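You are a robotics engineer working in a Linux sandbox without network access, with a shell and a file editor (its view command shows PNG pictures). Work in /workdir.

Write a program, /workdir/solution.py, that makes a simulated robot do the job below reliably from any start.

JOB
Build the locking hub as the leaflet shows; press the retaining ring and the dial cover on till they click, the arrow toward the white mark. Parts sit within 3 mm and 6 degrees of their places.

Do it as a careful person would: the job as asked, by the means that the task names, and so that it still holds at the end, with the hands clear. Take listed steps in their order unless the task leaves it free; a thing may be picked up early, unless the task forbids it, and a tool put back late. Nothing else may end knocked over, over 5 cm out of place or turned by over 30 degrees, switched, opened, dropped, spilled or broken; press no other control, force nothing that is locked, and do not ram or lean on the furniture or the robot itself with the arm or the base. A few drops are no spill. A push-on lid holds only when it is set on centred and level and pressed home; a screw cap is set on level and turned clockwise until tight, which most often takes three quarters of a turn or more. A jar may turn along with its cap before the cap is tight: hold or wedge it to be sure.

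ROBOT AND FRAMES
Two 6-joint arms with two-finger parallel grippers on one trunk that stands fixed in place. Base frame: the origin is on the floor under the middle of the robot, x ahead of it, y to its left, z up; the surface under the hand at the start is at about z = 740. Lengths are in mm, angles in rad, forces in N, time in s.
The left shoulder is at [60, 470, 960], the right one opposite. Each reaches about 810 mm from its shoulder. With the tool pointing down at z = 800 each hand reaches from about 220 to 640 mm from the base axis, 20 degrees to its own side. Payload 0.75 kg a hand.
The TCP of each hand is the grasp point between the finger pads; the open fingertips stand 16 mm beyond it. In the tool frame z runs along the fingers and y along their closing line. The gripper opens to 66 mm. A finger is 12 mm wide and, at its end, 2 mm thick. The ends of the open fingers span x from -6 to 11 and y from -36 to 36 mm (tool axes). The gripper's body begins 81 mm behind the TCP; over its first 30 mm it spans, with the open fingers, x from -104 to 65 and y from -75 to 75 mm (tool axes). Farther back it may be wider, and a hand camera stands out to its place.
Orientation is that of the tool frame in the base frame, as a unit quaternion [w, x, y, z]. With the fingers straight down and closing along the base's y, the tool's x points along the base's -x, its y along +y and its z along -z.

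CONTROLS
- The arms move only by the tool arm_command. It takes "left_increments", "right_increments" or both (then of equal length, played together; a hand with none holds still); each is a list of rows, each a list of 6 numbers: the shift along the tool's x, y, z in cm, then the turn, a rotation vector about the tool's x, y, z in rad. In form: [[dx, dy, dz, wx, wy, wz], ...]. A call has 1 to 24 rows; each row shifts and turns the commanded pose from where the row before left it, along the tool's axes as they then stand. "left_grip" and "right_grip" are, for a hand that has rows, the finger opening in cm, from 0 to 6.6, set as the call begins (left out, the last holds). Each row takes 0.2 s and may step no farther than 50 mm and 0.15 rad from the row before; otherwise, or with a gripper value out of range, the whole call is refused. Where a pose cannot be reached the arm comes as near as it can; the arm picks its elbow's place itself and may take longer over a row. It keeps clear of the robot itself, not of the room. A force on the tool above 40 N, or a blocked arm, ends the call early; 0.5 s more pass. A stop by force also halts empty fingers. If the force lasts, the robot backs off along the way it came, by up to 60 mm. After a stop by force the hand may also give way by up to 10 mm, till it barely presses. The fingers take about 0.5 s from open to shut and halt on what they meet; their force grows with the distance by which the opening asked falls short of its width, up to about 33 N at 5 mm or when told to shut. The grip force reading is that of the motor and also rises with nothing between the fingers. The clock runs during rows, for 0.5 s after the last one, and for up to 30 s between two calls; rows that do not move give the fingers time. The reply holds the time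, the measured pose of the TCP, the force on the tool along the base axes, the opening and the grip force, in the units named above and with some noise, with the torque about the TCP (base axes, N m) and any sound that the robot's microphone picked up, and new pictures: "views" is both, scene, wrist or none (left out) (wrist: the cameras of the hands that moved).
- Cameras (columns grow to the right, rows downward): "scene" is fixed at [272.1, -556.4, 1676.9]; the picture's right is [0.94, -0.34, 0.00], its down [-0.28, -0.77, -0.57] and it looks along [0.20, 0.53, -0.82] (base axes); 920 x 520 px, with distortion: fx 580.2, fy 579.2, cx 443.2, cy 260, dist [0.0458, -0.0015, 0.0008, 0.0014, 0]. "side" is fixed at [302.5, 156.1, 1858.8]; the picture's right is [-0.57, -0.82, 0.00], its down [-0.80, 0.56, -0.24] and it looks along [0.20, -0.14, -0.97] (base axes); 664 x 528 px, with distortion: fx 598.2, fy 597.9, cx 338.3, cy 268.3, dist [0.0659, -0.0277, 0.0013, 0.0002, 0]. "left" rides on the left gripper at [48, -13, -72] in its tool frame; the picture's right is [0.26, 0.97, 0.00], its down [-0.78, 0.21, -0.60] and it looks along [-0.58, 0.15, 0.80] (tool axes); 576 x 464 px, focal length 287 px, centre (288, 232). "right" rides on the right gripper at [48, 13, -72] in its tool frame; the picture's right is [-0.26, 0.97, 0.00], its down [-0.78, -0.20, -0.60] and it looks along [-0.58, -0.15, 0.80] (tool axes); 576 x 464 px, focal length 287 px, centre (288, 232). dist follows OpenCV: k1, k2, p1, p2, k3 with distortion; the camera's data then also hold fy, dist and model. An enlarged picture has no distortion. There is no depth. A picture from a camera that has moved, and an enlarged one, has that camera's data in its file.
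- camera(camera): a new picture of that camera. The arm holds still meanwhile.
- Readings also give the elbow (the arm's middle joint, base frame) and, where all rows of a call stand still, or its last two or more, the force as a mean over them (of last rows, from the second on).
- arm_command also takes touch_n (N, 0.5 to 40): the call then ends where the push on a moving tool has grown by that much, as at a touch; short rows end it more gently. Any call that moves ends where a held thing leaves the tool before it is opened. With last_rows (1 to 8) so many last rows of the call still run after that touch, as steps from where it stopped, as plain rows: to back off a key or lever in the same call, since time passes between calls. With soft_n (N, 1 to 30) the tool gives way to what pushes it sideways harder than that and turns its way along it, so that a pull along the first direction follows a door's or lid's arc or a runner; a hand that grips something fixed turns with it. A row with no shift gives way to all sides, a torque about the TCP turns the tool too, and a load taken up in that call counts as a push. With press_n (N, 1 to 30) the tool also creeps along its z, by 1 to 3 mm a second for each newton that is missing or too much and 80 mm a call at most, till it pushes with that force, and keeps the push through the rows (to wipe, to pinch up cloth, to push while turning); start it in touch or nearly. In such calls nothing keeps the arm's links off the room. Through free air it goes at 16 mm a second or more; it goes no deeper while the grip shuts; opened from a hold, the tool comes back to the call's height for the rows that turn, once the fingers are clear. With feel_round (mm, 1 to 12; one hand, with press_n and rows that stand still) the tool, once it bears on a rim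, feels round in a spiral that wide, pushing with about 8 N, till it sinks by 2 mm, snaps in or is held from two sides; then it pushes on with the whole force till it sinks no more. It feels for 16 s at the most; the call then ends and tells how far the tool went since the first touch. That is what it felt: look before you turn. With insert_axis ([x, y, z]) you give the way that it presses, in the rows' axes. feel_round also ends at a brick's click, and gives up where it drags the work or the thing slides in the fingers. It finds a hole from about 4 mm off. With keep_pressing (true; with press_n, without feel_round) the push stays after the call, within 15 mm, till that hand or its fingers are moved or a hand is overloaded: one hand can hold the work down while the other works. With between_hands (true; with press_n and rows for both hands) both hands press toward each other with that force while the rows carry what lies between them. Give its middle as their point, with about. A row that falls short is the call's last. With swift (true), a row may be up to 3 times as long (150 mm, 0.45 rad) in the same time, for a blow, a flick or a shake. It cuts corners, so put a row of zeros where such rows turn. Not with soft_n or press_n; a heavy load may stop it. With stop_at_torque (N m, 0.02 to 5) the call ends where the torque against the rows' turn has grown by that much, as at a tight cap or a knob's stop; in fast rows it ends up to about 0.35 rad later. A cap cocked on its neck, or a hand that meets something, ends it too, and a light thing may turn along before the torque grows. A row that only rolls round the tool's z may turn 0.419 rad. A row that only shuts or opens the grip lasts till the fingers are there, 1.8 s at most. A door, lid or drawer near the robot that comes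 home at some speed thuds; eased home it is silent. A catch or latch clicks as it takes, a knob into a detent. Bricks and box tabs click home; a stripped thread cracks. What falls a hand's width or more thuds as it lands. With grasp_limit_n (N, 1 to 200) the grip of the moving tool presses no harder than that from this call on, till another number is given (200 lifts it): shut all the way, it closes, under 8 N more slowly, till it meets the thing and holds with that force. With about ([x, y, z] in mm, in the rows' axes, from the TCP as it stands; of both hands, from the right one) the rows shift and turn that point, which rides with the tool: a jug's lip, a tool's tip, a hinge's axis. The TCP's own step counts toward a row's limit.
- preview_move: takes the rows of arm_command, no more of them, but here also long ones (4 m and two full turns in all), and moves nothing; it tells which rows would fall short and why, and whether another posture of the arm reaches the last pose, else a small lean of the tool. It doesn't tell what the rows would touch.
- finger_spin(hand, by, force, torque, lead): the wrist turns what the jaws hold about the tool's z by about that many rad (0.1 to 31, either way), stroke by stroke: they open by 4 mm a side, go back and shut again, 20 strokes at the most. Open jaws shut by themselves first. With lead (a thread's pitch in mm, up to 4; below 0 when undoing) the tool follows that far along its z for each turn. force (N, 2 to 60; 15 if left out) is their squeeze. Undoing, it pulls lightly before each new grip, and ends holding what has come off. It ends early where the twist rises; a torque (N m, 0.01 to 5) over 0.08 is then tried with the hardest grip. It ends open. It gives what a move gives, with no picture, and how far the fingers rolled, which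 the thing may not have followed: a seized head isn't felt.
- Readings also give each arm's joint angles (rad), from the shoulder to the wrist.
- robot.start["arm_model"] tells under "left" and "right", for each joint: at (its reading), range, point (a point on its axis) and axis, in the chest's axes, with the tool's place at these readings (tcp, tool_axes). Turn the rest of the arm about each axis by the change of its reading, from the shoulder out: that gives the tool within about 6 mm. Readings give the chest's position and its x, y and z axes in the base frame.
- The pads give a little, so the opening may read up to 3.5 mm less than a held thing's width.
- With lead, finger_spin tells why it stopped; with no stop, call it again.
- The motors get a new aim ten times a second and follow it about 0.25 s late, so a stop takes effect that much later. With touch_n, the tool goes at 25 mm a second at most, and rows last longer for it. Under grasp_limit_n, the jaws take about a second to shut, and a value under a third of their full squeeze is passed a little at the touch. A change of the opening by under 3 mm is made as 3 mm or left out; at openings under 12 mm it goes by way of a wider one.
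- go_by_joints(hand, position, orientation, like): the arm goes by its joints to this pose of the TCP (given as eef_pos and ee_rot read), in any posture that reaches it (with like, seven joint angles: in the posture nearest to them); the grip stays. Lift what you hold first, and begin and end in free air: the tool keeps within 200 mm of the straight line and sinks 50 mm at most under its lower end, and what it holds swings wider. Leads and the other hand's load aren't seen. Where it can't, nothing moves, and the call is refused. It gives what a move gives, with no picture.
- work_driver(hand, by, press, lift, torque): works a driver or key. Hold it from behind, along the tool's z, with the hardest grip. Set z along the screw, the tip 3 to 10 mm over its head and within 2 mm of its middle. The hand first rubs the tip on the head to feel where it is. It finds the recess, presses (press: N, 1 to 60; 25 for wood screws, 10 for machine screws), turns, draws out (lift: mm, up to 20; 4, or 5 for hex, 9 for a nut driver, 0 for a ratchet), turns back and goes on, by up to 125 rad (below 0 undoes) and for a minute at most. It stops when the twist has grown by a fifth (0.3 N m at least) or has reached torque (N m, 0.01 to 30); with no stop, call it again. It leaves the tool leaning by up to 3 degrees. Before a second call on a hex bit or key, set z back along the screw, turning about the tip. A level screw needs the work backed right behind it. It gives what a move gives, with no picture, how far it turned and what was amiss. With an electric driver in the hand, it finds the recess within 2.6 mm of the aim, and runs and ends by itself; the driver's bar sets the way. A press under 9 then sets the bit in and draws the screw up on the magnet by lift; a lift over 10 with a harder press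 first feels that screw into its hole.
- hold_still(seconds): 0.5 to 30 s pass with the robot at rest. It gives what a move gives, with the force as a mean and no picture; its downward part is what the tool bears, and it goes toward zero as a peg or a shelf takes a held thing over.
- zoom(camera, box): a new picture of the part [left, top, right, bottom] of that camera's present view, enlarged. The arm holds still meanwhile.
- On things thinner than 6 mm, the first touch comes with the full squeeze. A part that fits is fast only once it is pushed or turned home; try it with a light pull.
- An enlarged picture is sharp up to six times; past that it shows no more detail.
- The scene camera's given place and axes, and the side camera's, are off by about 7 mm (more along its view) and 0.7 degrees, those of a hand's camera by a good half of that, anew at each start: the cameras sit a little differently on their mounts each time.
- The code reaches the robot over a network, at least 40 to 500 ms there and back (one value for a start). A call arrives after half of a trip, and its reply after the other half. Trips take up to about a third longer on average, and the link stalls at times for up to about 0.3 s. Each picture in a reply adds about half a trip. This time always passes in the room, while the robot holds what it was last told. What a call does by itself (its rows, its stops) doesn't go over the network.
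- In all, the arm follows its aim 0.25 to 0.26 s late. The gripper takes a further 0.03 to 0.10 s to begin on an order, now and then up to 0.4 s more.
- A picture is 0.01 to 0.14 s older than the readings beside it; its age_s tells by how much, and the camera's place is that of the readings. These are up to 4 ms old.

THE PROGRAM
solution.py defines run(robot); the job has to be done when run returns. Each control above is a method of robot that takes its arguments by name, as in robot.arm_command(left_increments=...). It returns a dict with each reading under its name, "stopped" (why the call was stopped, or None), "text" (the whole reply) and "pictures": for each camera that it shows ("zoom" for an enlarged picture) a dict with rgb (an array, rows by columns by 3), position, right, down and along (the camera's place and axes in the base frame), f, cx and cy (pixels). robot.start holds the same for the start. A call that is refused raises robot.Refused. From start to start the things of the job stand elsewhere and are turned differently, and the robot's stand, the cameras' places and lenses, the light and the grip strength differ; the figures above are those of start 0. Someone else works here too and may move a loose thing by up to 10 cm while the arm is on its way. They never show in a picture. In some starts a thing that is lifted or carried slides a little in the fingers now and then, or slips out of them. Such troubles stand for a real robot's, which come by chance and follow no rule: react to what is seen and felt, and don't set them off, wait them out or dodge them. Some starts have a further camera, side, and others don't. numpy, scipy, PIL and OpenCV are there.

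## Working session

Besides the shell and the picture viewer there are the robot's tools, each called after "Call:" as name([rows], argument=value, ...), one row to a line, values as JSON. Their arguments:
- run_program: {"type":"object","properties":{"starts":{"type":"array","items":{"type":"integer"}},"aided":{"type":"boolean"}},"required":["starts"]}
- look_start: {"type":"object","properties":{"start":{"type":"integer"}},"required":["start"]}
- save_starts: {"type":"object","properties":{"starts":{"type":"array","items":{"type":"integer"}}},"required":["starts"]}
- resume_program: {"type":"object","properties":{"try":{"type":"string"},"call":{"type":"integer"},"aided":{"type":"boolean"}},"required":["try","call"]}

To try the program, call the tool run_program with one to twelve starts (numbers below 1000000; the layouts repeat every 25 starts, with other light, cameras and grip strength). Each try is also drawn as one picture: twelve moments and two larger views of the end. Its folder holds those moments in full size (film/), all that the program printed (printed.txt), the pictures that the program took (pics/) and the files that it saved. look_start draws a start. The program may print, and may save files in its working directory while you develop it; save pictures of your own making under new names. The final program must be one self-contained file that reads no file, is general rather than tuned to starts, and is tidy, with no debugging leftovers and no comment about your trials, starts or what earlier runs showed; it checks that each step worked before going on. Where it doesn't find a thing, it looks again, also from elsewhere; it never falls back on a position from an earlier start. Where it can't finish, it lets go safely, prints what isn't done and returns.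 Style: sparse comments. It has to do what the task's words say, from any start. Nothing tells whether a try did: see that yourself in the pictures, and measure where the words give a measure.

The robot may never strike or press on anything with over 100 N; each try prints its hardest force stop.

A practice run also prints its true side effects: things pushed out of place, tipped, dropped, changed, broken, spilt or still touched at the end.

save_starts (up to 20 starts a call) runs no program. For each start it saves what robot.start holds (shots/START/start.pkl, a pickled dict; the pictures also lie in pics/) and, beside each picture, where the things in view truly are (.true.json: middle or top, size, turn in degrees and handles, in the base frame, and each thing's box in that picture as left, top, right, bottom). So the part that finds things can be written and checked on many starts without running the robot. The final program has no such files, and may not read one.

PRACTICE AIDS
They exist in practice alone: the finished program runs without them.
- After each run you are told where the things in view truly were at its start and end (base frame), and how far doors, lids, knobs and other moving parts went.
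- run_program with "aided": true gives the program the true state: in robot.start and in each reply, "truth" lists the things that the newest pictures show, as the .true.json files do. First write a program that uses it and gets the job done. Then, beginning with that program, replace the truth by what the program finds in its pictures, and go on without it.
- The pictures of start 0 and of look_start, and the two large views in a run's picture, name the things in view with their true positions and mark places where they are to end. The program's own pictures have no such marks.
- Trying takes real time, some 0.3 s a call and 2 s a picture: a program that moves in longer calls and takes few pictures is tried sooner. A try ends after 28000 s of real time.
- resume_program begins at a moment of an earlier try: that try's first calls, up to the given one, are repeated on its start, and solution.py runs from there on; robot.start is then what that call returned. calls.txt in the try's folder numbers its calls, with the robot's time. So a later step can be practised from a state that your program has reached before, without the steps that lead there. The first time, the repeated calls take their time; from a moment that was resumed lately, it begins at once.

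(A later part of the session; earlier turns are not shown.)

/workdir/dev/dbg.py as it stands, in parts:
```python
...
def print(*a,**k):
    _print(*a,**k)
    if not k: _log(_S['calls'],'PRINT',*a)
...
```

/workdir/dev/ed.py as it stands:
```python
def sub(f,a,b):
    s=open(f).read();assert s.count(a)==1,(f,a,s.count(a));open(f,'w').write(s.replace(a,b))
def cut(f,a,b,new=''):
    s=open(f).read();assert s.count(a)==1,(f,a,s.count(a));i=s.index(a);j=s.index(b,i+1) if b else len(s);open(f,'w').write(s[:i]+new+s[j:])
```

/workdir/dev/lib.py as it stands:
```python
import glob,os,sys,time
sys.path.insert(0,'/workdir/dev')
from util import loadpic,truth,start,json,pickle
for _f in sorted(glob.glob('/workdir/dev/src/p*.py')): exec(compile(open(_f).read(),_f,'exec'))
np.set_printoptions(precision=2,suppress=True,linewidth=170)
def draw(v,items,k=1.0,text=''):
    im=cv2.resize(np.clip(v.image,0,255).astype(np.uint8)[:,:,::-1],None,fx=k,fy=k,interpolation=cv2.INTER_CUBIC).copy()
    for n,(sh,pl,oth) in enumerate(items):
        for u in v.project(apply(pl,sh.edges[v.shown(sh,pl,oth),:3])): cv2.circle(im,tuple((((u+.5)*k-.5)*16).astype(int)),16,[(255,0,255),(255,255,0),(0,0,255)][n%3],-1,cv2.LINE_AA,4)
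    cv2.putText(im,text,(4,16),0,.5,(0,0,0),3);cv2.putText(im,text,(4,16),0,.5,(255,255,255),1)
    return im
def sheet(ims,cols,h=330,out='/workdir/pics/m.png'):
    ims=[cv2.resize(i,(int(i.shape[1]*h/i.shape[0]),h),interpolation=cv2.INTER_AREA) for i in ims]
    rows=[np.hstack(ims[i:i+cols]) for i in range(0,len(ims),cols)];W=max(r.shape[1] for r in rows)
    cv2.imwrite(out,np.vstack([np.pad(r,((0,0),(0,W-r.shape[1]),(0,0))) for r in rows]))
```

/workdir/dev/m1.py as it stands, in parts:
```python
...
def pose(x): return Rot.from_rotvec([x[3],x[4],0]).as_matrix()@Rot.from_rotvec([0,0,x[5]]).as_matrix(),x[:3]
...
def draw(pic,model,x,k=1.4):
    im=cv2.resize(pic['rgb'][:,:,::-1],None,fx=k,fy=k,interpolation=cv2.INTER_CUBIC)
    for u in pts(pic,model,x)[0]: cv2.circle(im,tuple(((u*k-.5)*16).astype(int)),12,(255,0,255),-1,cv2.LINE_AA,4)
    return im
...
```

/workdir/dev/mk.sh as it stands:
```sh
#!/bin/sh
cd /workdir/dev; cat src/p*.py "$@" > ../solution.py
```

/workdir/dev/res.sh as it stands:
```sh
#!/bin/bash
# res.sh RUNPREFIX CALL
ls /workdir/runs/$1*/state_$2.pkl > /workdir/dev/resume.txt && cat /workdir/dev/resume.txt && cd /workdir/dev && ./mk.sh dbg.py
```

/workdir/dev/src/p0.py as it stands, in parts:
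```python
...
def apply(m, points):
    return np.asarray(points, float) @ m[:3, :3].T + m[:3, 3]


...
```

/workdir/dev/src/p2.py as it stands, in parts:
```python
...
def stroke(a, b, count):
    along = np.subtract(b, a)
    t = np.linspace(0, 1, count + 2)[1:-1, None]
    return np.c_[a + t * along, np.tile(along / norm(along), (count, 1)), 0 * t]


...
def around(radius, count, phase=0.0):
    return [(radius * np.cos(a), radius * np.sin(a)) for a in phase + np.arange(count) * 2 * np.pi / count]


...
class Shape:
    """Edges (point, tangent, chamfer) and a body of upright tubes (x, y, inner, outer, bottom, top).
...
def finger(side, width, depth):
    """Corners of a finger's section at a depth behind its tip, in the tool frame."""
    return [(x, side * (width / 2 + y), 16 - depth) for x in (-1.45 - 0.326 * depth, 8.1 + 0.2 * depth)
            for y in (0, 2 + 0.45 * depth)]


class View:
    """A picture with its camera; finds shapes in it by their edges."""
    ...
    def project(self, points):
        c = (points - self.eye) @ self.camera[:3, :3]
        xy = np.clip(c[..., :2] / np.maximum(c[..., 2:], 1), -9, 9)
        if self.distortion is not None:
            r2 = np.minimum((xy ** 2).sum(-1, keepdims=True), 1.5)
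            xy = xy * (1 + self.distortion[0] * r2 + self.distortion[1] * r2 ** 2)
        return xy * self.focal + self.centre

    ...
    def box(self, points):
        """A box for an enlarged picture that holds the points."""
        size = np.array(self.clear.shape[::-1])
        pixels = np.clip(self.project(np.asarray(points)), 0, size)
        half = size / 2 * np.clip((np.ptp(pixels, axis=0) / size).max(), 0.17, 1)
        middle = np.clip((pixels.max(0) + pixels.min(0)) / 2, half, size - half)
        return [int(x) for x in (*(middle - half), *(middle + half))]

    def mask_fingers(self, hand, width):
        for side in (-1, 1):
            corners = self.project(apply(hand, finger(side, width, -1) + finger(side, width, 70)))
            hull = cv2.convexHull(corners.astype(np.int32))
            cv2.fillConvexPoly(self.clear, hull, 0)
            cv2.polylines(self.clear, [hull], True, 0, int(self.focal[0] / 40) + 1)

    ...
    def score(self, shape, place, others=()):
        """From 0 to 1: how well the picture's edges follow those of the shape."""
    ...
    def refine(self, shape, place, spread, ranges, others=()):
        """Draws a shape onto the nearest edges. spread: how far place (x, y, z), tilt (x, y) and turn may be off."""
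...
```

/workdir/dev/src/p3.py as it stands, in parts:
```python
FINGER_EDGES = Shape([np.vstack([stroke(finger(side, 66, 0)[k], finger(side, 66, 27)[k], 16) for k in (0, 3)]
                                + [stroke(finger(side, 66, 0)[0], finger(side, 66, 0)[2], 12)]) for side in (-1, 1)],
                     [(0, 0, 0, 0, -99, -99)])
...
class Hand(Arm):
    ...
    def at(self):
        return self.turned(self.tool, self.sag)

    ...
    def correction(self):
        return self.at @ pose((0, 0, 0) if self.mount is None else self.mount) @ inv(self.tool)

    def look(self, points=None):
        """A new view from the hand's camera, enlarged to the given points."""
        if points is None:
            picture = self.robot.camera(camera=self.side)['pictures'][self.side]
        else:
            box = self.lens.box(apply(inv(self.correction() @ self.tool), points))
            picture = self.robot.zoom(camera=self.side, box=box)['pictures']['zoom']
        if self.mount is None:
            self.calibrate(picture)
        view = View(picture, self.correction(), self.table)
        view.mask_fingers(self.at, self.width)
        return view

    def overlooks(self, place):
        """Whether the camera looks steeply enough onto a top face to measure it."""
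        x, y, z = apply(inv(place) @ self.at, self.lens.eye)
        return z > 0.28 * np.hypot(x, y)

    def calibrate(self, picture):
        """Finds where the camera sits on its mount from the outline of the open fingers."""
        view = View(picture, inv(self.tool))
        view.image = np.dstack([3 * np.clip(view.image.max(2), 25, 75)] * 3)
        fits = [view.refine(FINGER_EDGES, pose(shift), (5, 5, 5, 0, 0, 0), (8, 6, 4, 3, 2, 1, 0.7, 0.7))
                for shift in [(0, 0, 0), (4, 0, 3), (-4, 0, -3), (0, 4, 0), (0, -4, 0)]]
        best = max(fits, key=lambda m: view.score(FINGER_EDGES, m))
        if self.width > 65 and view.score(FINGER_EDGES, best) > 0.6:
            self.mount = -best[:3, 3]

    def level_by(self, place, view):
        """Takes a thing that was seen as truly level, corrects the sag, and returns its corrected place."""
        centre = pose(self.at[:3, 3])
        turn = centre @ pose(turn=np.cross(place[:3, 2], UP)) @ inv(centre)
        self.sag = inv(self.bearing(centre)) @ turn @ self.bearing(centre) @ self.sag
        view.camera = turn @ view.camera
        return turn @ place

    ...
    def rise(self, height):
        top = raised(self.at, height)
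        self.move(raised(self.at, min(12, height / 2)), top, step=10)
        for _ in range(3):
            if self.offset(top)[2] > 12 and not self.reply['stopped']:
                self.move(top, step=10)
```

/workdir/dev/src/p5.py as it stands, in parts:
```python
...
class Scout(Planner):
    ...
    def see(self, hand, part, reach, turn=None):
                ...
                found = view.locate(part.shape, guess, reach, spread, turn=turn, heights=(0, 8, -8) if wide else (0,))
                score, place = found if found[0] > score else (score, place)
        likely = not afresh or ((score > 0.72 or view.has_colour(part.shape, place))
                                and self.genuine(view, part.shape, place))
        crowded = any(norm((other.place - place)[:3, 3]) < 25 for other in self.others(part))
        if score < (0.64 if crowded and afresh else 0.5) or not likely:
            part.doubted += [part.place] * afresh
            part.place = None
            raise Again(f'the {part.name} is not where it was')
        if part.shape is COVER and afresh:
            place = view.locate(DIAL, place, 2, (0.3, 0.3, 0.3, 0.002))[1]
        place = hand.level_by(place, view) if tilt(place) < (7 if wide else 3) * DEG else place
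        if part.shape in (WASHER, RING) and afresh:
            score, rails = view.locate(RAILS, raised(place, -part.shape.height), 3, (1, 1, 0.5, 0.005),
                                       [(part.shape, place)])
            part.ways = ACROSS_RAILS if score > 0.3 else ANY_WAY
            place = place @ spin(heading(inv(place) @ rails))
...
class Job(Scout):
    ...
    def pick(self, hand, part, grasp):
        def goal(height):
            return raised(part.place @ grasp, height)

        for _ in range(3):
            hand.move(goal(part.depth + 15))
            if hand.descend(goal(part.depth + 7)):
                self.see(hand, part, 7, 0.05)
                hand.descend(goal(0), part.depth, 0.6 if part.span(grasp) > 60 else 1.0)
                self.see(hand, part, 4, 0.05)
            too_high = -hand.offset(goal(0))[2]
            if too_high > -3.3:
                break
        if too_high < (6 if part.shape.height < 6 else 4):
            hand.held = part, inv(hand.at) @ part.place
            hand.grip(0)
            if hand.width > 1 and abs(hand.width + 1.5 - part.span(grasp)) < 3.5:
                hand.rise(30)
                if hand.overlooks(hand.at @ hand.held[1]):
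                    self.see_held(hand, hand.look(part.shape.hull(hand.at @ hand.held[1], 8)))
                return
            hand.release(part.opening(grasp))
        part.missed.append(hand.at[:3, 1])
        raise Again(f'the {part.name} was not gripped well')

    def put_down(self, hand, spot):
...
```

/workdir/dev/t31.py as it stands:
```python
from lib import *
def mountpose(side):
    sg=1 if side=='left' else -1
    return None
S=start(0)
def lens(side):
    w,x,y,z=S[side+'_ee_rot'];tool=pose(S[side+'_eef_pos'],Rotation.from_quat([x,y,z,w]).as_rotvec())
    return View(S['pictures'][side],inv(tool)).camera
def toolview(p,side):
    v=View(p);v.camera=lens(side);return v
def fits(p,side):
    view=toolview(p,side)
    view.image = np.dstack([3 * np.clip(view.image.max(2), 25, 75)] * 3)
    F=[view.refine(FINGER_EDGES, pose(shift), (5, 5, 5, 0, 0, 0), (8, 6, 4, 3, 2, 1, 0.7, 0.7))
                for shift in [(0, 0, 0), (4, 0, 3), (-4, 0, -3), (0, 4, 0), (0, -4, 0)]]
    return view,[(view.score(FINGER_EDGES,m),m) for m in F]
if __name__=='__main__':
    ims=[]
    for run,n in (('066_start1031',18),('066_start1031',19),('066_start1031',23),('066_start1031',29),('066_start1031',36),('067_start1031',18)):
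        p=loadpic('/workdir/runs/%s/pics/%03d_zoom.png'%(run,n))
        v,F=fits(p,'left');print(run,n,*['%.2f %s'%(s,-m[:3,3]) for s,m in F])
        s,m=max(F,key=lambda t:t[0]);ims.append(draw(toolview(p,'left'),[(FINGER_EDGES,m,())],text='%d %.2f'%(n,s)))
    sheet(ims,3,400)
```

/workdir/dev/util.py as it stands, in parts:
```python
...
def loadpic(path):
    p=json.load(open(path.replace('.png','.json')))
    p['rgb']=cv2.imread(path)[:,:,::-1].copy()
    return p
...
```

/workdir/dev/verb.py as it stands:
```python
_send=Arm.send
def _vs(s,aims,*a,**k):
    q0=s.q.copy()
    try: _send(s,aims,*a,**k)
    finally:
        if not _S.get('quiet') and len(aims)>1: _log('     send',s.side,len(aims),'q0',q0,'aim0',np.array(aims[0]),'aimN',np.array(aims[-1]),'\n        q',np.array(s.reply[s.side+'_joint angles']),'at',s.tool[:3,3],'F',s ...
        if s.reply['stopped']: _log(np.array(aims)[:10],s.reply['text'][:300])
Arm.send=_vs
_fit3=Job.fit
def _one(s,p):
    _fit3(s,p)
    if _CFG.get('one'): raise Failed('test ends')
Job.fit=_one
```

View /workdir/pics/m.png

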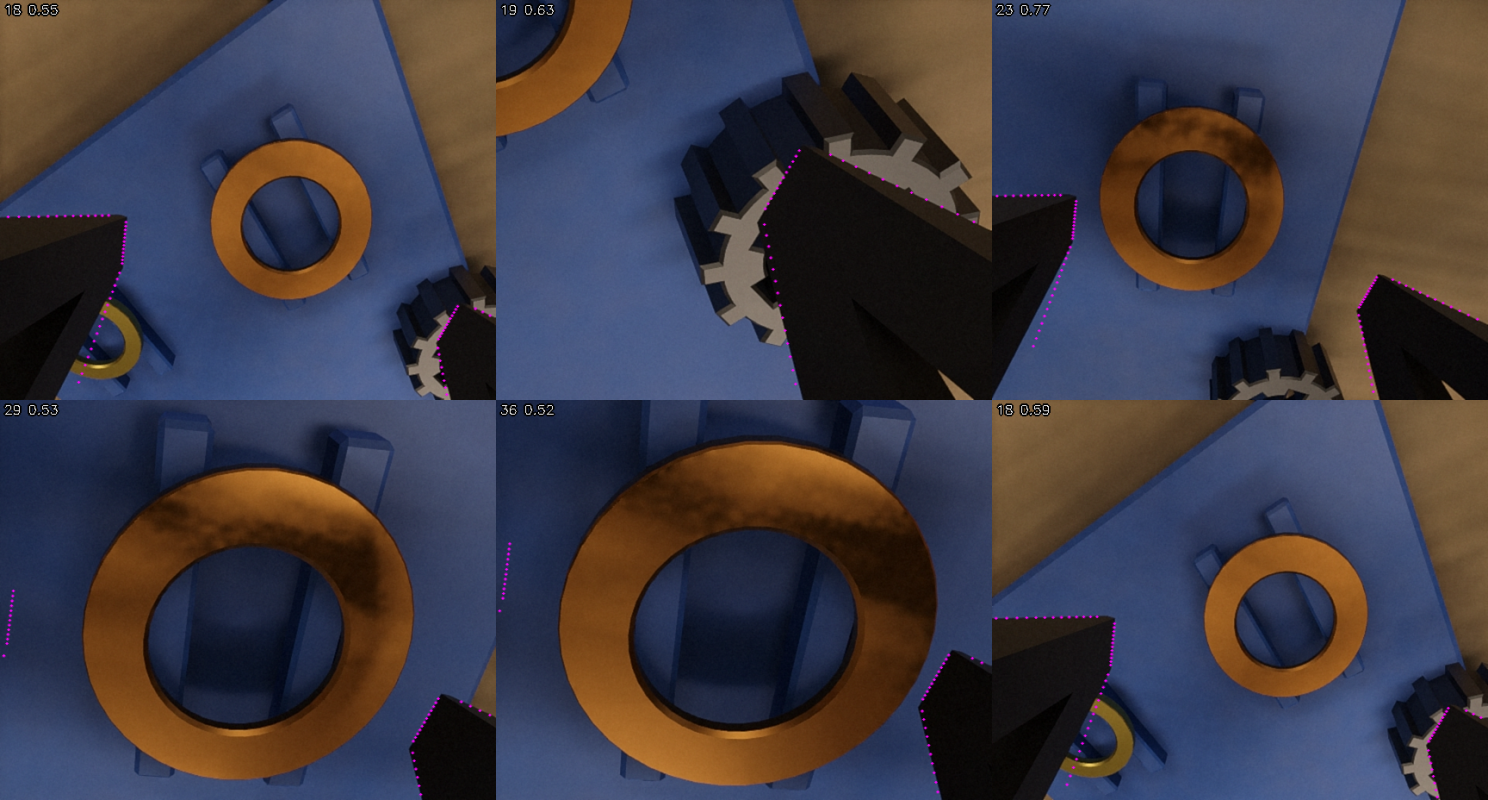

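```bash
cd /workdir/dev; cat > t32.py <<'E'
from t31 import *
FS=[Shape([FINGER_EDGES.edges[i*44:(i+1)*44]],FINGER_EDGES.tubes) for i in (0,1)]
print(len(FINGER_EDGES.edges))
for side in ('left','right'):
    v=toolview(S['pictures'][side],side);print(side,v.box(FINGER_EDGES.edges[:,:3]),v.project(FINGER_EDGES.edges[:,:3]).min(0),v.project(FINGER_EDGES.edges[:,:3]).max(0))
ims=[]
for d in sorted(glob.glob('/workdir/runs/066_*'))[:9]:
    f=sorted(glob.glob(d+'/pics/*_right.png'))[1]
    p=loadpic(f);v,F=fits(p,'right');s,m=max(F,key=lambda t:t[0])
    print(d[-4:],*['%.2f'%s for s,m in F],-m[:3,3],['%.2f'%v.score(x,m) for x in FS])
    if len(ims)<4: ims.append(draw(toolview(p,'right'),[(FINGER_EDGES,m,())],2,text='%.2f'%s)[150:650])
for d in sorted(glob.glob('/workdir/runs/066_*'))[6:]:
    f=d+'/pics/000_left.png'
    p=loadpic(f);v,F=fits(p,'left');s,m=max(F,key=lambda t:t[0])
    print(d[-4:],*['%.2f'%s for s,m in F],-m[:3,3],['%.2f'%v.score(x,m) for x in FS])
    if len(ims)<8: ims.append(draw(toolview(p,'left'),[(FINGER_EDGES,m,())],2,text='%.2f'%s)[150:650])
sheet(ims,2,340)
E
python t32.py
```

```text
88
left [110, 77, 461, 360] [110.32 151.55] [461.89 286.03]
right [115, 74, 467, 358] [115.74 149.37] [467.27 283.57]
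1022 0.68 0.68 0.68 0.68 0.68 [-6.96 -0.72  5.99] ['0.62', '0.64']
1023 0.68 0.68 0.14 0.69 0.67 [-4.    3.35  1.5 ] ['0.65', '0.62']
1024 0.70 0.70 0.70 0.70 0.70 [ 2.18 -0.75  0.49] ['0.69', '0.61']
1025 0.72 0.72 0.72 0.71 0.72 [ 2.54 -2.3  -8.23] ['0.69', '0.64']
1026 0.69 0.69 0.13 0.69 0.69 [-4.9  -3.17 -0.83] ['0.66', '0.61']
1027 0.72 0.72 0.33 0.72 0.72 [-5.24 -0.46  2.25] ['0.69', '0.64']
1028 0.74 0.25 0.75 0.74 0.75 [ 6.42  0.43 -2.02] ['0.71', '0.67']
1029 0.66 0.66 0.66 0.65 0.65 [ 0.52 -1.63  4.13] ['0.67', '0.55']
1030 0.66 0.66 0.66 0.66 0.66 [-2.25 -2.75  7.08] ['0.60', '0.62']
1028 0.71 0.71 0.71 0.71 0.71 [ 1.74 -5.41  3.62] ['0.60', '0.71']
1029 0.75 0.74 0.39 0.74 0.75 [-8.19  0.18  5.74] ['0.61', '0.78']
1030 0.75 0.75 0.75 0.75 0.75 [-3.19 -1.01  2.78] ['0.65', '0.74']
1031 0.41 0.75 0.14 0.75 0.39 [-8.9  -3.3   6.73] ['0.64', '0.75']
1032 0.74 0.74 0.74 0.74 0.74 [-0.2  -3.67 -4.29] ['0.61', '0.76']
1033 0.74 0.74 0.74 0.74 0.74 [ 0.4   3.24 -3.29] ['0.64', '0.73']
```

View /workdir/pics/m.png

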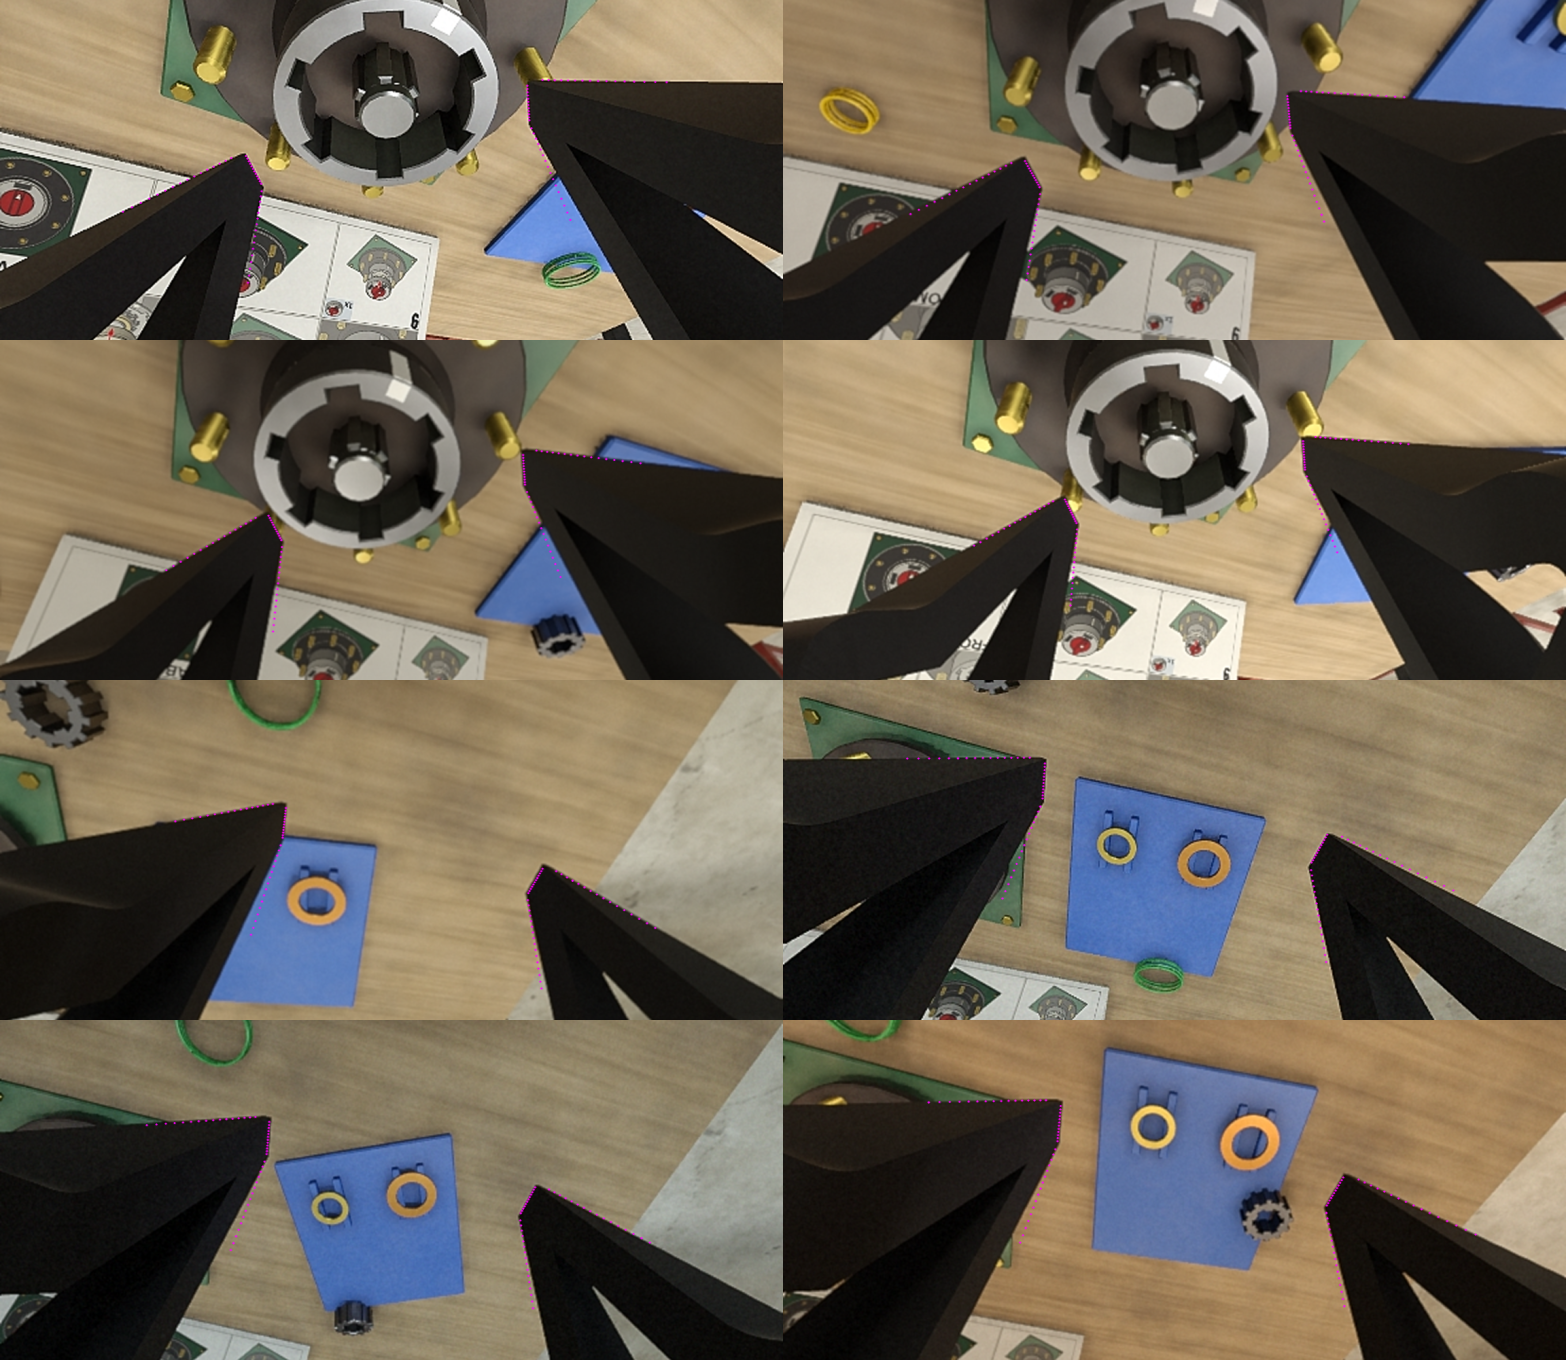

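```bash
cd /workdir/dev; cat > t33.py <<'E'
from t31 import *
def model(dy,dx=0,d0=0):
    return Shape([np.vstack([stroke(np.add(finger(side, 66, 0)[0],(0,side*d0,0)), np.add(finger(side, 66, 27)[0],(dx,side*dy,0)), 16),stroke(finger(side, 66, 0)[3], finger(side, 66, 27)[3], 16)]
                                + [stroke(finger(side, 66, 0)[0], finger(side, 66, 0)[2], 12)]) for side in (-1, 1)],
                     [(0, 0, 0, 0, -99, -99)])
if __name__=='__main__':
  D=[]
  for d in sorted(glob.glob('/workdir/runs/06[06]_*')):
    for f,side in ((sorted(glob.glob(d+'/pics/*_right.png'))[1],'right'),(d+'/pics/000_left.png','left')):
        v,F=fits(loadpic(f),side);s,m=max(F,key=lambda t:t[0])
        if s>0.6: D.append((v,m,s,side))
  print(len(D))
  for dy,dx in ((0,0),(0.7,0),(1.2,0),(1.7,0),(2.2,0),(0,2),(0,3.4),(0,4.5),(0.8,1.5)):
    M=model(dy,dx);R=[]
    for v,m,s,side in D:
        n=v.refine(M,m,(5,5,5,0,0,0),(2,1,0.7,0.7));R.append((v.score(M,n),*((m-n)[:3,3]*(1,1 if side=='right' else -1,1))))
    R=np.array(R);print(dy,dx,'score',R[:,0].mean().round(3),R[:,0].min().round(2),'d',R[:,1:].mean(0),R[:,1:].std(0))
E
python t33.py
```

```text
48
0 0 score 0.707 0.64 d [ 0.01  0.01 -0.04] [0.03 0.02 0.07]
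0.7 0 score 0.779 0.71 d [-0.03 -0.03  0.05] [0.05 0.05 0.12]
1.2 0 score 0.844 0.79 d [-0.03 -0.06  0.06] [0.07 0.05 0.16]
1.7 0 score 0.874 0.81 d [ 0.05 -0.05 -0.08] [0.1  0.08 0.19]
2.2 0 score 0.88 0.81 d [ 0.21 -0.01 -0.38] [0.13 0.08 0.22]
0 2 score 0.81 0.76 d [-0.   -0.05  0.02] [0.07 0.07 0.15]
0 3.4 score 0.853 0.79 d [ 0.11 -0.15 -0.14] [0.12 0.1  0.24]
0 4.5 score 0.865 0.81 d [ 0.23 -0.17 -0.36] [0.15 0.08 0.27]
0.8 1.5 score 0.861 0.8 d [ 0.04 -0.1  -0.05] [0.11 0.08 0.22]
```

```bash
cd /workdir/dev; cat > e.py <<'E'
from ed import *
sub('src/p2.py',"for y in (0, 2 + 0.45 * depth)]","for y in (0.063 * depth, 2 + 0.45 * depth)]")
cut('src/p3.py',"    def look(self, points=None):","    def overlooks",'''    def picture(self):
        return self.robot.camera(camera=self.side)['pictures'][self.side]

    def look(self, points=None):
        """A new view from the hand's camera, enlarged to the given points."""
        if self.mount is None and self.width > 65:
            self.calibrate()
        if points is None:
            picture = self.picture()
        else:
            box = self.lens.box(apply(inv(self.correction() @ self.tool), points))
            picture = self.robot.zoom(camera=self.side, box=box)['pictures']['zoom']
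        view = View(picture, self.correction(), self.table)
        view.mask_fingers(self.at, self.width)
        return view

''')
cut('src/p3.py',"    def calibrate(self, picture):","    def level_by",'''    def calibrate(self):
        """Finds where the camera sits on its mount from the outline of both open fingers."""
        view = View(self.picture(), inv(self.tool))
        view.image = np.dstack([3 * np.clip(view.image.max(2), 25, 75)] * 3)
        shifts = [view.camera[:3, :3] @ (u, v, depth) for u, v in [(0, 0), *around(6, 4)] for depth in (-10, 0, 10)]
        fits = [view.refine(FINGER_EDGES, pose(shift), (5, 5, 5, 0, 0, 0), (8, 6, 4, 3, 2, 1, 0.7, 0.7))
                for shift in shifts]
        best = max(fits, key=lambda m: view.score(FINGER_EDGES, m))
        if view.score(FINGER_EDGES, best) > 0.68:
            self.mount = -best[:3, 3]

''')
E
python e.py; cat > t34.py <<'E'
from t31 import *
def fits(p,side):
    view=toolview(p,side)
    view.image = np.dstack([3 * np.clip(view.image.max(2), 25, 75)] * 3)
    shifts = [view.camera[:3, :3] @ (u, v, depth) for u, v in [(0, 0), *around(6, 4)] for depth in (-10, 0, 10)]
    F=[view.refine(FINGER_EDGES, pose(shift), (5, 5, 5, 0, 0, 0), (8, 6, 4, 3, 2, 1, 0.7, 0.7)) for shift in shifts]
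    return view,[(view.score(FINGER_EDGES,m),m) for m in F]
last={d.split('start')[1]:d for d in sorted(glob.glob('/workdir/runs/*_start*')) if os.path.exists(d+'/calls.txt') and os.path.exists(d+'/pics/000_left.png') and len(glob.glob(d+'/pics/01?_right.png'))}
R=[];t=time.time()
for k,d in last.items():
    o=[]
    for f,side in ((sorted(glob.glob(d+'/pics/*_right.png'))[1],'right'),(d+'/pics/000_right.png','right'),(d+'/pics/000_left.png','left')):
        v,F=fits(loadpic(f),side);s,m=max(F,key=lambda t:t[0])
        n=sum(norm((m-x)[:3,3])<1 for _,x in F);w=max([a for a,x in F if norm((m-x)[:3,3])>1.5]+[0])
        o.append((s,n,w,*-m[:3,3]))
    o=np.array(o);R.append(o)
    if o[:,0].min()<0.72 or o[:,1].min()<3 or o[:,2].max()>0.62: print(k,*o)
R=np.array(R);print(len(R),(time.time()-t)/len(R)/3)
print('score',np.percentile(R[...,0],[0,5,50],axis=0));print('hits',np.percentile(R[...,1],[0,5,50]));print('wrong',np.percentile(R[...,2],[50,95,100]))
ok=R[:,1,0]>0.68;d=(R[:,0,3:]-R[:,1,3:])[ok];print(d.mean(0),d.std(0),abs(d).max(0))
E
python t34.py; grep -B22 -A1 "stopped on its way" ../runs/067_start1023/log.txt | cut -c1-200 | head -16; ls ../runs/067_start1023/*.pkl
```

```text
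1014 [ 0.88 12.    0.73  2.14  2.16  4.65] [ 0.87 12.    0.45  2.35  2.29  4.23] [ 0.9  10.    0.6  -6.77  2.62 13.23]
407 [ 0.87  8.    0.6  -2.34 -6.88  2.46] [ 0.87  8.    0.56 -2.27 -6.73  2.32] [ 0.86 12.    0.68 -2.99 -0.78  1.97]
1026 [ 0.88 11.    0.43 -4.92 -3.18 -0.83] [ 0.89  9.    0.62 -4.94 -3.19 -0.63] [ 0.9  10.    0.47 -5.88  3.46  1.27]
1031 [ 0.87 12.    0.49  5.38 -0.7  -2.36] [ 0.89 11.    0.71  5.42 -0.64 -2.45] [ 0.9   7.    0.5  -8.83 -3.24  6.6 ]
29 0.21175418777027347
score [[0.83 0.73 0.82]
 [0.84 0.79 0.86]
 [0.87 0.88 0.88]]
hits [ 6.  8. 11.]
wrong [0.47 0.62 0.73]
[-0.05 -0.06  0.12] [0.08 0.06 0.24] [0.22 0.16 0.51]
      T thrust washer [560.0, -151.0, 797.0] -165.0 0
  75 grip (1) 57 -> 57.0
  78 grip (1) 66 -> 66.1
   v33 STUDDED_HUB r12 0.79 [ 561.  -151.4  826.9] d [-0.6  0.6  0. ] tilt [ 0.  -0.1] yaw -178.7 0.1s
   v34 WASHER r8 0.77 [ 562.2 -151.9  796.6] d [ 1.1 -0.4 -0.3] tilt [-0.8 -0.4] yaw -178.7 0.0s
  79 see_seat (3) [-1.1  0.4 -0.3] tilt [0.8 0.4] yaw -0.0
79 fit drive gear
  79 plan (0) left lean 55 q [-0.44 -0.2   0.66 -1.02  0.3   1.1 ] spot [340.  80.]
   v35 GEAR r50 0.81 [703.3 122.1 767.4] d [ 4.8  6.8 -1.6] tilt [-0.3 -0.2] yaw 3.7 0.1s
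  83 plan (0) left lean 55 q [-0.57 -0.18  0.62  0.87  0.34 -1.12] spot [340.  80.]
  86 grip (1) 66 -> 66.1
   v36 GEAR r45 0.70 [707.3 139.7 763.6] d [ 4.4 17.9 -3.7] tilt [ 0.  -2.2] yaw 6.7 0.2s
87 pick left drive gear 
  90 descend True -0.6,2.5,5 0.7,2.2,2(F5) 1.1,1.2,0(F6)
   v37 GEAR r7 0.63 [706.8 134.4 762.7] d [-0.5 -2.8 -0.6] tilt [0.2 0.1] yaw 6.3 0.1s
  99 descend True 1.5,3.9,19 1.5,0.1,18 0.7,-0.7,16 0.4,0.3,11 -0.7,1.3,6 -0.5,1.3,2(F6) -0.5,1.1,0(F5) 0.2,0.4,1(F5) 0.1,0.5,-1(F5)
../runs/067_start1023/state_12.pkl
../runs/067_start1023/state_161.pkl
../runs/067_start1023/state_248.pkl
../runs/067_start1023/state_286.pkl
../runs/067_start1023/state_325.pkl
../runs/067_start1023/state_365.pkl
../runs/067_start1023/state_405.pkl
../runs/067_start1023/state_79.pkl
../runs/067_start1023/vis.pkl
```

```bash
cd /workdir/dev; sed -i 's/view.score(FINGER_EDGES, best) > 0.68/view.score(FINGER_EDGES, best) > 0.7/' src/p3.py; echo '{"exec":"verb.py","one":1}' > cfg.json; ./res.sh 067_start1023 79
```

```text
/workdir/runs/067_start1023/state_79.pkl
```

Call:
resume_program(try="067_start1023", call=79, aided=true)

```text
start 1023: the program ran to its end; ended at 241 s after 81 calls; force stops 0; side effects: none; picture: runs/068_start1023/film.png
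truly, at the start (base frame, mm): thrust washer middle [463.0, 167.0, 762.0], turned -86.0 degrees; drive gear middle [699.0, 117.0, 753.0], turned -115.0 degrees; return spring middle [378.0, -42.0, 747.0], turned 2.0 degrees; dial spring middle [673.0, -346.0, 746.0], turned -165.0 degrees; clutch ring middle [368.0, -161.0, 746.0], turned -111.0 degrees; cam cup middle [431.0, -442.0, 753.0], turned 52.0 degrees; retaining ring middle [469.0, 77.0, 762.0], turned -86.0 degrees; dial cover middle [619.0, -476.0, 766.0], turned 40.0 degrees; parts board middle [521.0, 126.0, 750.0], turned -86.0 degrees
truly, at the end (base frame, mm): thrust washer middle [560.0, -151.0, 797.0], turned -165.0 degrees; drive gear middle [560.0, -150.0, 812.0], turned -90.0 degrees; return spring middle [378.0, -42.0, 747.0], turned 2.0 degrees; dial spring middle [673.0, -346.0, 746.0], turned -165.0 degrees; clutch ring middle [368.0, -161.0, 746.0], turned -111.0 degrees; cam cup middle [431.0, -442.0, 753.0], turned 52.0 degrees; retaining ring middle [469.0, 77.0, 762.0], turned -86.0 degrees; dial cover middle [619.0, -476.0, 766.0], turned 40.0 degrees
Stopped: test ends. Not fitted: drive gear, retaining ring, return spring, clutch ring, cam cup, dial spring, dial cover
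```

```bash
cd /workdir/dev; head -50 ../runs/068_start1023/log.txt | cut -c1-230
```

```text
79 fit drive gear
  79 plan (0) left lean 55 q [-0.44 -0.2   0.66 -1.02  0.3   1.1 ] spot [340.  80.]
     send right 22 q0 [ 0.57 -0.69  0.9   0.    1.16 -0.  ] aim0 [ 0.56 -0.72  0.91  0.    1.17 -0.  ] aimN [ 0.19 -1.77  2.    0.01  1.35 -0.01] 
        q [ 0.18 -0.38  0.    2.19  0.02  1.34 -0.03] at [ 289.8 -423.7  990.2] F [5.8 2.5 0.5] None
     send left 28 q0 [-0.14 -1.75  1.99 -0.08  1.34  0.09] aim0 [-0.13 -1.77  2.   -0.08  1.35  0.09] aimN [-0.49 -0.25  0.25 -0.08  1.18  0.02] 
        q [ 0.48  1.13  0.    0.43  0.08  1.19 -0.03] at [648.6 144.7 850.1] F [-14.7   8.1   0. ] None
   v0 GEAR r50 0.82 [703.3 122.2 767.7] d [ 4.8  6.9 -1.3] tilt [-0.2 -0.3] yaw 3.8 0.1s
  83 plan (0) left lean 55 q [-0.57 -0.18  0.61  0.86  0.35 -1.11] spot [340.  80.]
     send left 31 q0 [-0.48 -0.24  0.23 -0.08  1.19  0.03] aim0 [-0.49 -0.39  0.45 -0.09  1.08  0.04] aimN [-0.6  -0.48  0.95  1.06  0.32 -1.33] 
        q [ 0.59  0.93  0.    1.13 -1.03  0.34  1.3 ] at [664.1 129.5 830.3] F [ 7.8 -5.9 -5.7] None
  86 grip (1) 66 -> 66.1
   v1 GEAR r45 0.73 [707.4 139.4 763.7] d [ 4.3 17.5 -3.9] tilt [-0.1 -2.1] yaw 6.6 0.1s
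87 pick left drive gear 
     send left 3 q0 [-0.59 -0.44  0.93  1.03  0.33 -1.31] aim0 [-0.58 -0.37  0.84  0.98  0.36 -1.24] aimN [-0.56 -0.22  0.62  0.86  0.43 -1.09] 
        q [ 0.56  1.14  0.    0.84 -0.87  0.42  1.11] at [702.6 140.1 791.1] F [-11.8   7.8   4.1] None
  90 descend True -0.6,2.5,5 0.8,2.2,2(F5) 1.1,1.3,0
  96 descend True 1.1,1.3,18 0.8,-1.0,16 1.2,-0.9,15 -0.7,0.4,8 -0.1,0.5,6 -0.7,1.0,1 -0.8,1.0,-1(F5)
      T drive gear [699.0, 118.0, 753.0] -115.0 0
  97 grip (1) 0 -> 50.4
      T drive gear [700.0, 118.0, 776.0] -115.0 0
     send left 4 q0 [-0.56 -0.17  0.6   0.87  0.39 -1.13] aim0 [-0.56 -0.23  0.62  0.85  0.4  -1.12] aimN [-0.56 -0.28  0.64  0.8   0.42 -1.06] 
        q [ 0.56  1.15  0.    0.81 -0.79  0.42  1.05] at [702.8 136.8 790.9] F [11.9 -8.  -8.5] None
98 put_down left 
      T drive gear [477.0, 55.0, 808.0] -82.0 11
      T drive gear [340.0, 66.0, 775.0] -62.0 3
     send left 36 q0 [-0.56 -0.22  0.62  0.79  0.42 -1.04] aim0 [-0.56 -0.31  0.64  0.74  0.45 -1.  ] aimN [-1.26 -0.37  0.96  0.78  1.53 -2.31] 
        q [ 1.25  0.99  0.    1.18 -0.79  1.53  2.32] at [337.4  78.  785.9] F [-4.4 10.3  1.9] None
  109 descend False 1.7,1.0,36 1.0,0.1,32 1.0,-0.7,29 1.3,-1.7,26 0.3,-0.4,22 -0.6,0.5,20 -0.6,0.4,17 0.2,-0.8,16(F5) 0.5,-1.0,16(F5) 0.7,-1.2,15(F10)
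      T drive gear [339.0, 64.0, 754.0] -63.0 2
      T drive gear [338.0, 64.0, 753.0] -62.0 0
  110 grip (1) 66 -> 66.1
     send left 5 q0 [-1.26 -0.32  0.95  0.78  1.52 -2.33] aim0 [-1.26 -0.38  0.96  0.78  1.53 -2.32] aimN [-1.26 -0.44  0.98  0.78  1.56 -2.29] 
        q [ 1.26  0.97  0.    1.16 -0.78  1.57  2.29] at [336.1  75.6 800.7] F [  4.  -11.6  -5.9] None
  111 plan (0) right lean 14 q [ 1.08 -0.33  0.66  0.07  1.02 -0.25] spot None
     send left 51 q0 [-1.26 -0.4   0.96  0.78  1.57 -2.29] aim0 [-1.26 -0.44  0.97  0.78  1.58 -2.29] aimN [-0.17 -1.76  1.99 -0.04  1.35  0.04] 
        q [ 0.16 -0.37  0.    2.19  0.05  1.34 -0.06] at [290.  423.2 989.6] F [ 6.8 -1.5  1.5] None
     send right 27 q0 [ 0.18 -1.75  1.99  0.02  1.34 -0.03] aim0 [ 0.18 -1.77  2.    0.02  1.35 -0.03] aimN [ 1.1  -0.6   0.9   0.01  1.05 -0.  ] 
        q [ 1.09  0.78  0.    1.09  0.01  1.06 -0.01] at [327.4  45.6 848.8] F [-4.8 -8.7  0.2] None
   v2 GEAR r50 0.85 [340.5  62.  765.9] d [ -0.1 -16.8   4.5] tilt [0.3 0.4] yaw 58.8 0.1s
  117 plan (0) right lean 14 q [ 1.06 -0.4   0.78  0.07  0.97 -0.26] spot None
     send right 7 q0 [ 1.09 -0.6   0.9   0.01  1.06 -0.01] aim0 [ 1.09 -0.59  0.89  0.01  1.06 -0.01] aimN [ 1.06 -0.46  0.76  0.07  1.06 -0.25] 
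        q [ 1.07  0.91  0.    0.96  0.07  1.06 -0.25] at [341.4  63.8 817.4] F [-4.2 -7.1  1.5] None
  119 grip (1) 66 -> 66.1
   v3 GEAR r45 0.82 [341.3  62.3 765.8] d [ 0.4 -0.2 -0.2] tilt [-0.8 -0.3] yaw 58.7 0.1s
120 pick right drive gear 
  123 descend True 0.3,-0.1,8 -0.2,-0.7,3 -0.0,-0.8,1
   v4 GEAR r7 0.76 [340.6  61.9 766. ] d [ 0.  -0.1  0.2] tilt [ 0.5 -0. ] yaw 58.7 0.1s
  132 descend True -0.2,-0.7,19 -0.3,-0.4,16 -0.7,-1.3,11 -0.0,0.3,11 0.2,0.3,9 0.1,0.4,6 0.3,0.7,3 0.5,1.5,3 0.1,0.3,-1
   v5 GEAR r4 0.77 [341.   62.  765.9] d [ 0.1  0.1 -0.1] tilt [ 0.  -0.1] yaw 58.7 0.1s
      T drive gear [339.0, 64.0, 753.0] -63.0 0
```

```bash
cd /workdir/dev; grep -c "" ../runs/0[4-6]*/log.txt | wc -l; grep -B3 -A1 "was blocked" ../runs/0[4-6]*/log.txt | cut -c1-200 | tail -40; grep -B1 -A1 "its limit" ../runs/05[2-9]*/log.txt ../runs/06*/log.txt | cut -c1-170 | tail -30; sed -n 99,106p ../runs/067_start1023/calls.txt
```

```text
71
../runs/045_start23/log.txt-   v37 GEAR r7 0.63 [707.6 134.6 762.4] d [-0.1 -4.5 -0.9] tilt [ 0.4 -0. ] yaw 8.9 0.5s
../runs/045_start23/log.txt-  95 descend True -0.0,5.1,20 0.4,2.5,17 0.3,0.8,14(F6) 0.8,0.3,12 -0.8,-0.5,6(F5) -0.0,-0.4,6 -0.2,0.3,-1(F6)
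../runs/045_start23/log.txt-  96 grip (1) 0 -> 50.5
../runs/045_start23/log.txt:  99 !! stopped in row 3 (left hand): the arm was blocked; the commanded pose is now the measured one
../runs/045_start23/log.txt-99 put_down left 
--
../runs/056_start321/log.txt-      T dial cover [704.0, -542.0, 792.0] -54.0 0
../runs/056_start321/log.txt-   v146 COVER r4 0.70 [ 706.2 -544.1  800.8] d [-0.2 -0.3  1.3] tilt [ 0.4 -0.2] yaw -143.3 0.1s
../runs/056_start321/log.txt-434 insert dial cover
../runs/056_start321/log.txt:  435 !! stopped in row 6 (right hand): the arm was blocked; the commanded pose is now the measured one
../runs/056_start321/log.txt-      T dial cover [695.0, -541.0, 822.0] -54.0 4
--
../runs/057_start321/log.txt-        q [-0.25  1.06  0.    0.72  0.49  1.09 -1.04] at [ 703.  -545.6  819.6] F [ 3.  -0.6 -7.3] None
../runs/057_start321/log.txt-   v6 COVER r4 0.72 [ 704.8 -544.   794.9] d [-1.4  0.6  0.3] tilt [0.8 0.1] yaw -143.4 0.1s
../runs/057_start321/log.txt-429 insert dial cover
../runs/057_start321/log.txt:  430 !! stopped in row 5 (right hand): the arm was blocked; the commanded pose is now the measured one
../runs/057_start321/log.txt-      T dial cover [693.0, -541.0, 819.0] -55.0 5
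../runs/057_start321/log.txt-     send right 41 q0 [-0.25 -0.31  0.53  0.49  1.09 -1.05] aim0 [-0.24 -0.39  0.5   0.48  1.14 -1.02] aimN [ 0.65 -0.76  1.01 -0.33  0.96  0.81] 
../runs/057_start321/log.txt:        q [-0.25  1.06  0.    0.6   0.45  1.27 -0.94] at [ 695.2 -544.4  853.4] F [ 4.2 -1.5 -0.1] stopped in row 5 (right hand): the arm was blocked; the commanded pose i
../runs/057_start321/log.txt-[[-0.24 -0.39  0.5   0.48  1.14 -1.02]
--
../runs/067_start1023/log.txt-  100 grip (1) 0 -> 50.8
../runs/067_start1023/log.txt-      T drive gear [700.0, 118.0, 777.0] -115.0 0
../runs/067_start1023/log.txt-101 put_down left 
../runs/067_start1023/log.txt:  102 !! stopped in row 7 (left hand): the arm was blocked; the commanded pose is now the measured one
../runs/067_start1023/log.txt-      T drive gear [691.0, 125.0, 775.0] -114.0 4
../runs/054_start202/log.txt:  280 !! stopped in row 3 (right hand): the force on the tool passed its limit at 40 N (the readings are from after the stop); the commanded 
../runs/054_start202/log.txt-      T retaining ring [560.0, -150.0, 828.0] -157.0 0
../runs/054_start202/log.txt:  280 press (1) 20 F [-4.3  -0.1  34.88] at [ 567.2 -150.2  849.1] stopped in row 3 (right hand): the force on the tool passed its limit at 4
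../runs/054_start202/log.txt-  281 press (1) 8 F [ 0.71  0.17 -3.15] at [ 580.5 -138.5  915.9] None
--
../runs/056_start321/log.txt-436 put_down right 
../runs/056_start321/log.txt:  437 !! stopped in row 6 (right hand): the force on the tool passed its limit at 40 N (the readings are from after the stop); the commanded 
../runs/056_start321/log.txt-      T dial cover [685.0, -511.0, 854.0] -55.0 8
--
../runs/056_start323/log.txt-112 put_down left 
../runs/056_start323/log.txt:  113 !! stopped in row 6 (left hand): the force on the tool passed its limit at 40 N (the readings are from after the stop); the commanded p
../runs/056_start323/log.txt-      T drive gear [687.0, 126.0, 766.0] -114.0 5
--
../runs/057_start321/log.txt-431 put_down right 
../runs/057_start321/log.txt:  432 !! stopped in row 6 (right hand): the force on the tool passed its limit at 40 N (the readings are from after the stop); the commanded 
../runs/057_start321/log.txt-      T dial cover [681.0, -523.0, 852.0] -56.0 9
../runs/057_start321/log.txt-     send right 42 q0 [-0.25 -0.33  0.31  0.44  1.37 -0.9 ] aim0 [-0.25 -0.4   0.29  0.43  1.42 -0.88] aimN [ 1.13 -0.6   1.13 -0.    0.57  0
../runs/057_start321/log.txt:        q [-0.22  1.04  0.    0.51  0.41  1.42 -0.84] at [ 684.8 -526.9  886.1] F [ 6.9 -2.  -1.3] stopped in row 6 (right hand): the force o
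../runs/057_start321/log.txt-[[-0.25 -0.4   0.29  0.43  1.42 -0.88]
--
../runs/062_start421/log.txt-398 insert dial cover
../runs/062_start421/log.txt:  399 !! stopped in row 4 (right hand): the force on the tool passed its limit at 40 N (the readings are from after the stop); the commanded 
../runs/062_start421/log.txt-      T dial cover [686.0, -539.0, 780.0] -55.0 5
--
../runs/063_start421/log.txt-397 insert dial cover
../runs/063_start421/log.txt:  398 !! stopped in row 3 (right hand): the force on the tool passed its limit at 40 N (the readings are from after the stop); the commanded 
../runs/063_start421/log.txt-      T dial cover [690.0, -539.0, 772.0] -54.0 4
../runs/063_start421/log.txt-     send right 37 q0 [-0.24 -0.28  0.45  0.44  1.13 -1.  ] aim0 [-0.24 -0.38  0.49  0.44  1.16 -0.98] aimN [ 0.65 -0.73  0.96 -0.29  1.01  0
../runs/063_start421/log.txt:        q [-0.24  1.09  0.    0.69  0.43  1.15 -0.99] at [ 692.5 -542.1  804.9] F [ 4.4 -1.8 -2.4] stopped in row 3 (right hand): the force o
../runs/063_start421/log.txt-[[-0.24 -0.38  0.49  0.44  1.16 -0.98]
99 150.4 s arm_command
100 151.9 s arm_command
101 153.9 s arm_command
102 156.1 s arm_command
103 158.1 s arm_command
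104 163.6 s arm_command
105 166.5 s arm_command
106 167.5 s arm_command
```

```bash
cd /workdir/dev; cat > e.py <<'E'
from ed import *
sub('src/p5.py',"""        if too_high < (6 if part.shape.height < 6 else 4):
""","""        part.missed.append(hand.at[:3, 1])
        if too_high < (6 if part.shape.height < 6 else 4):
""")
sub('src/p5.py',"""                hand.rise(30)
""","""                part.missed.pop()
                hand.rise(30)
""")
sub('src/p5.py',"""        part.missed.append(hand.at[:3, 1])
        raise Again""","""        raise Again""")
E
python e.py; echo '{}' > cfg.json; ./mk.sh dbg.py; rm -rf src_bak_d; cp -r src src_bak_d; df -h /workdir | tail -1
```

```text
/dev/vda        252G  7.9G   74G  10% /
```

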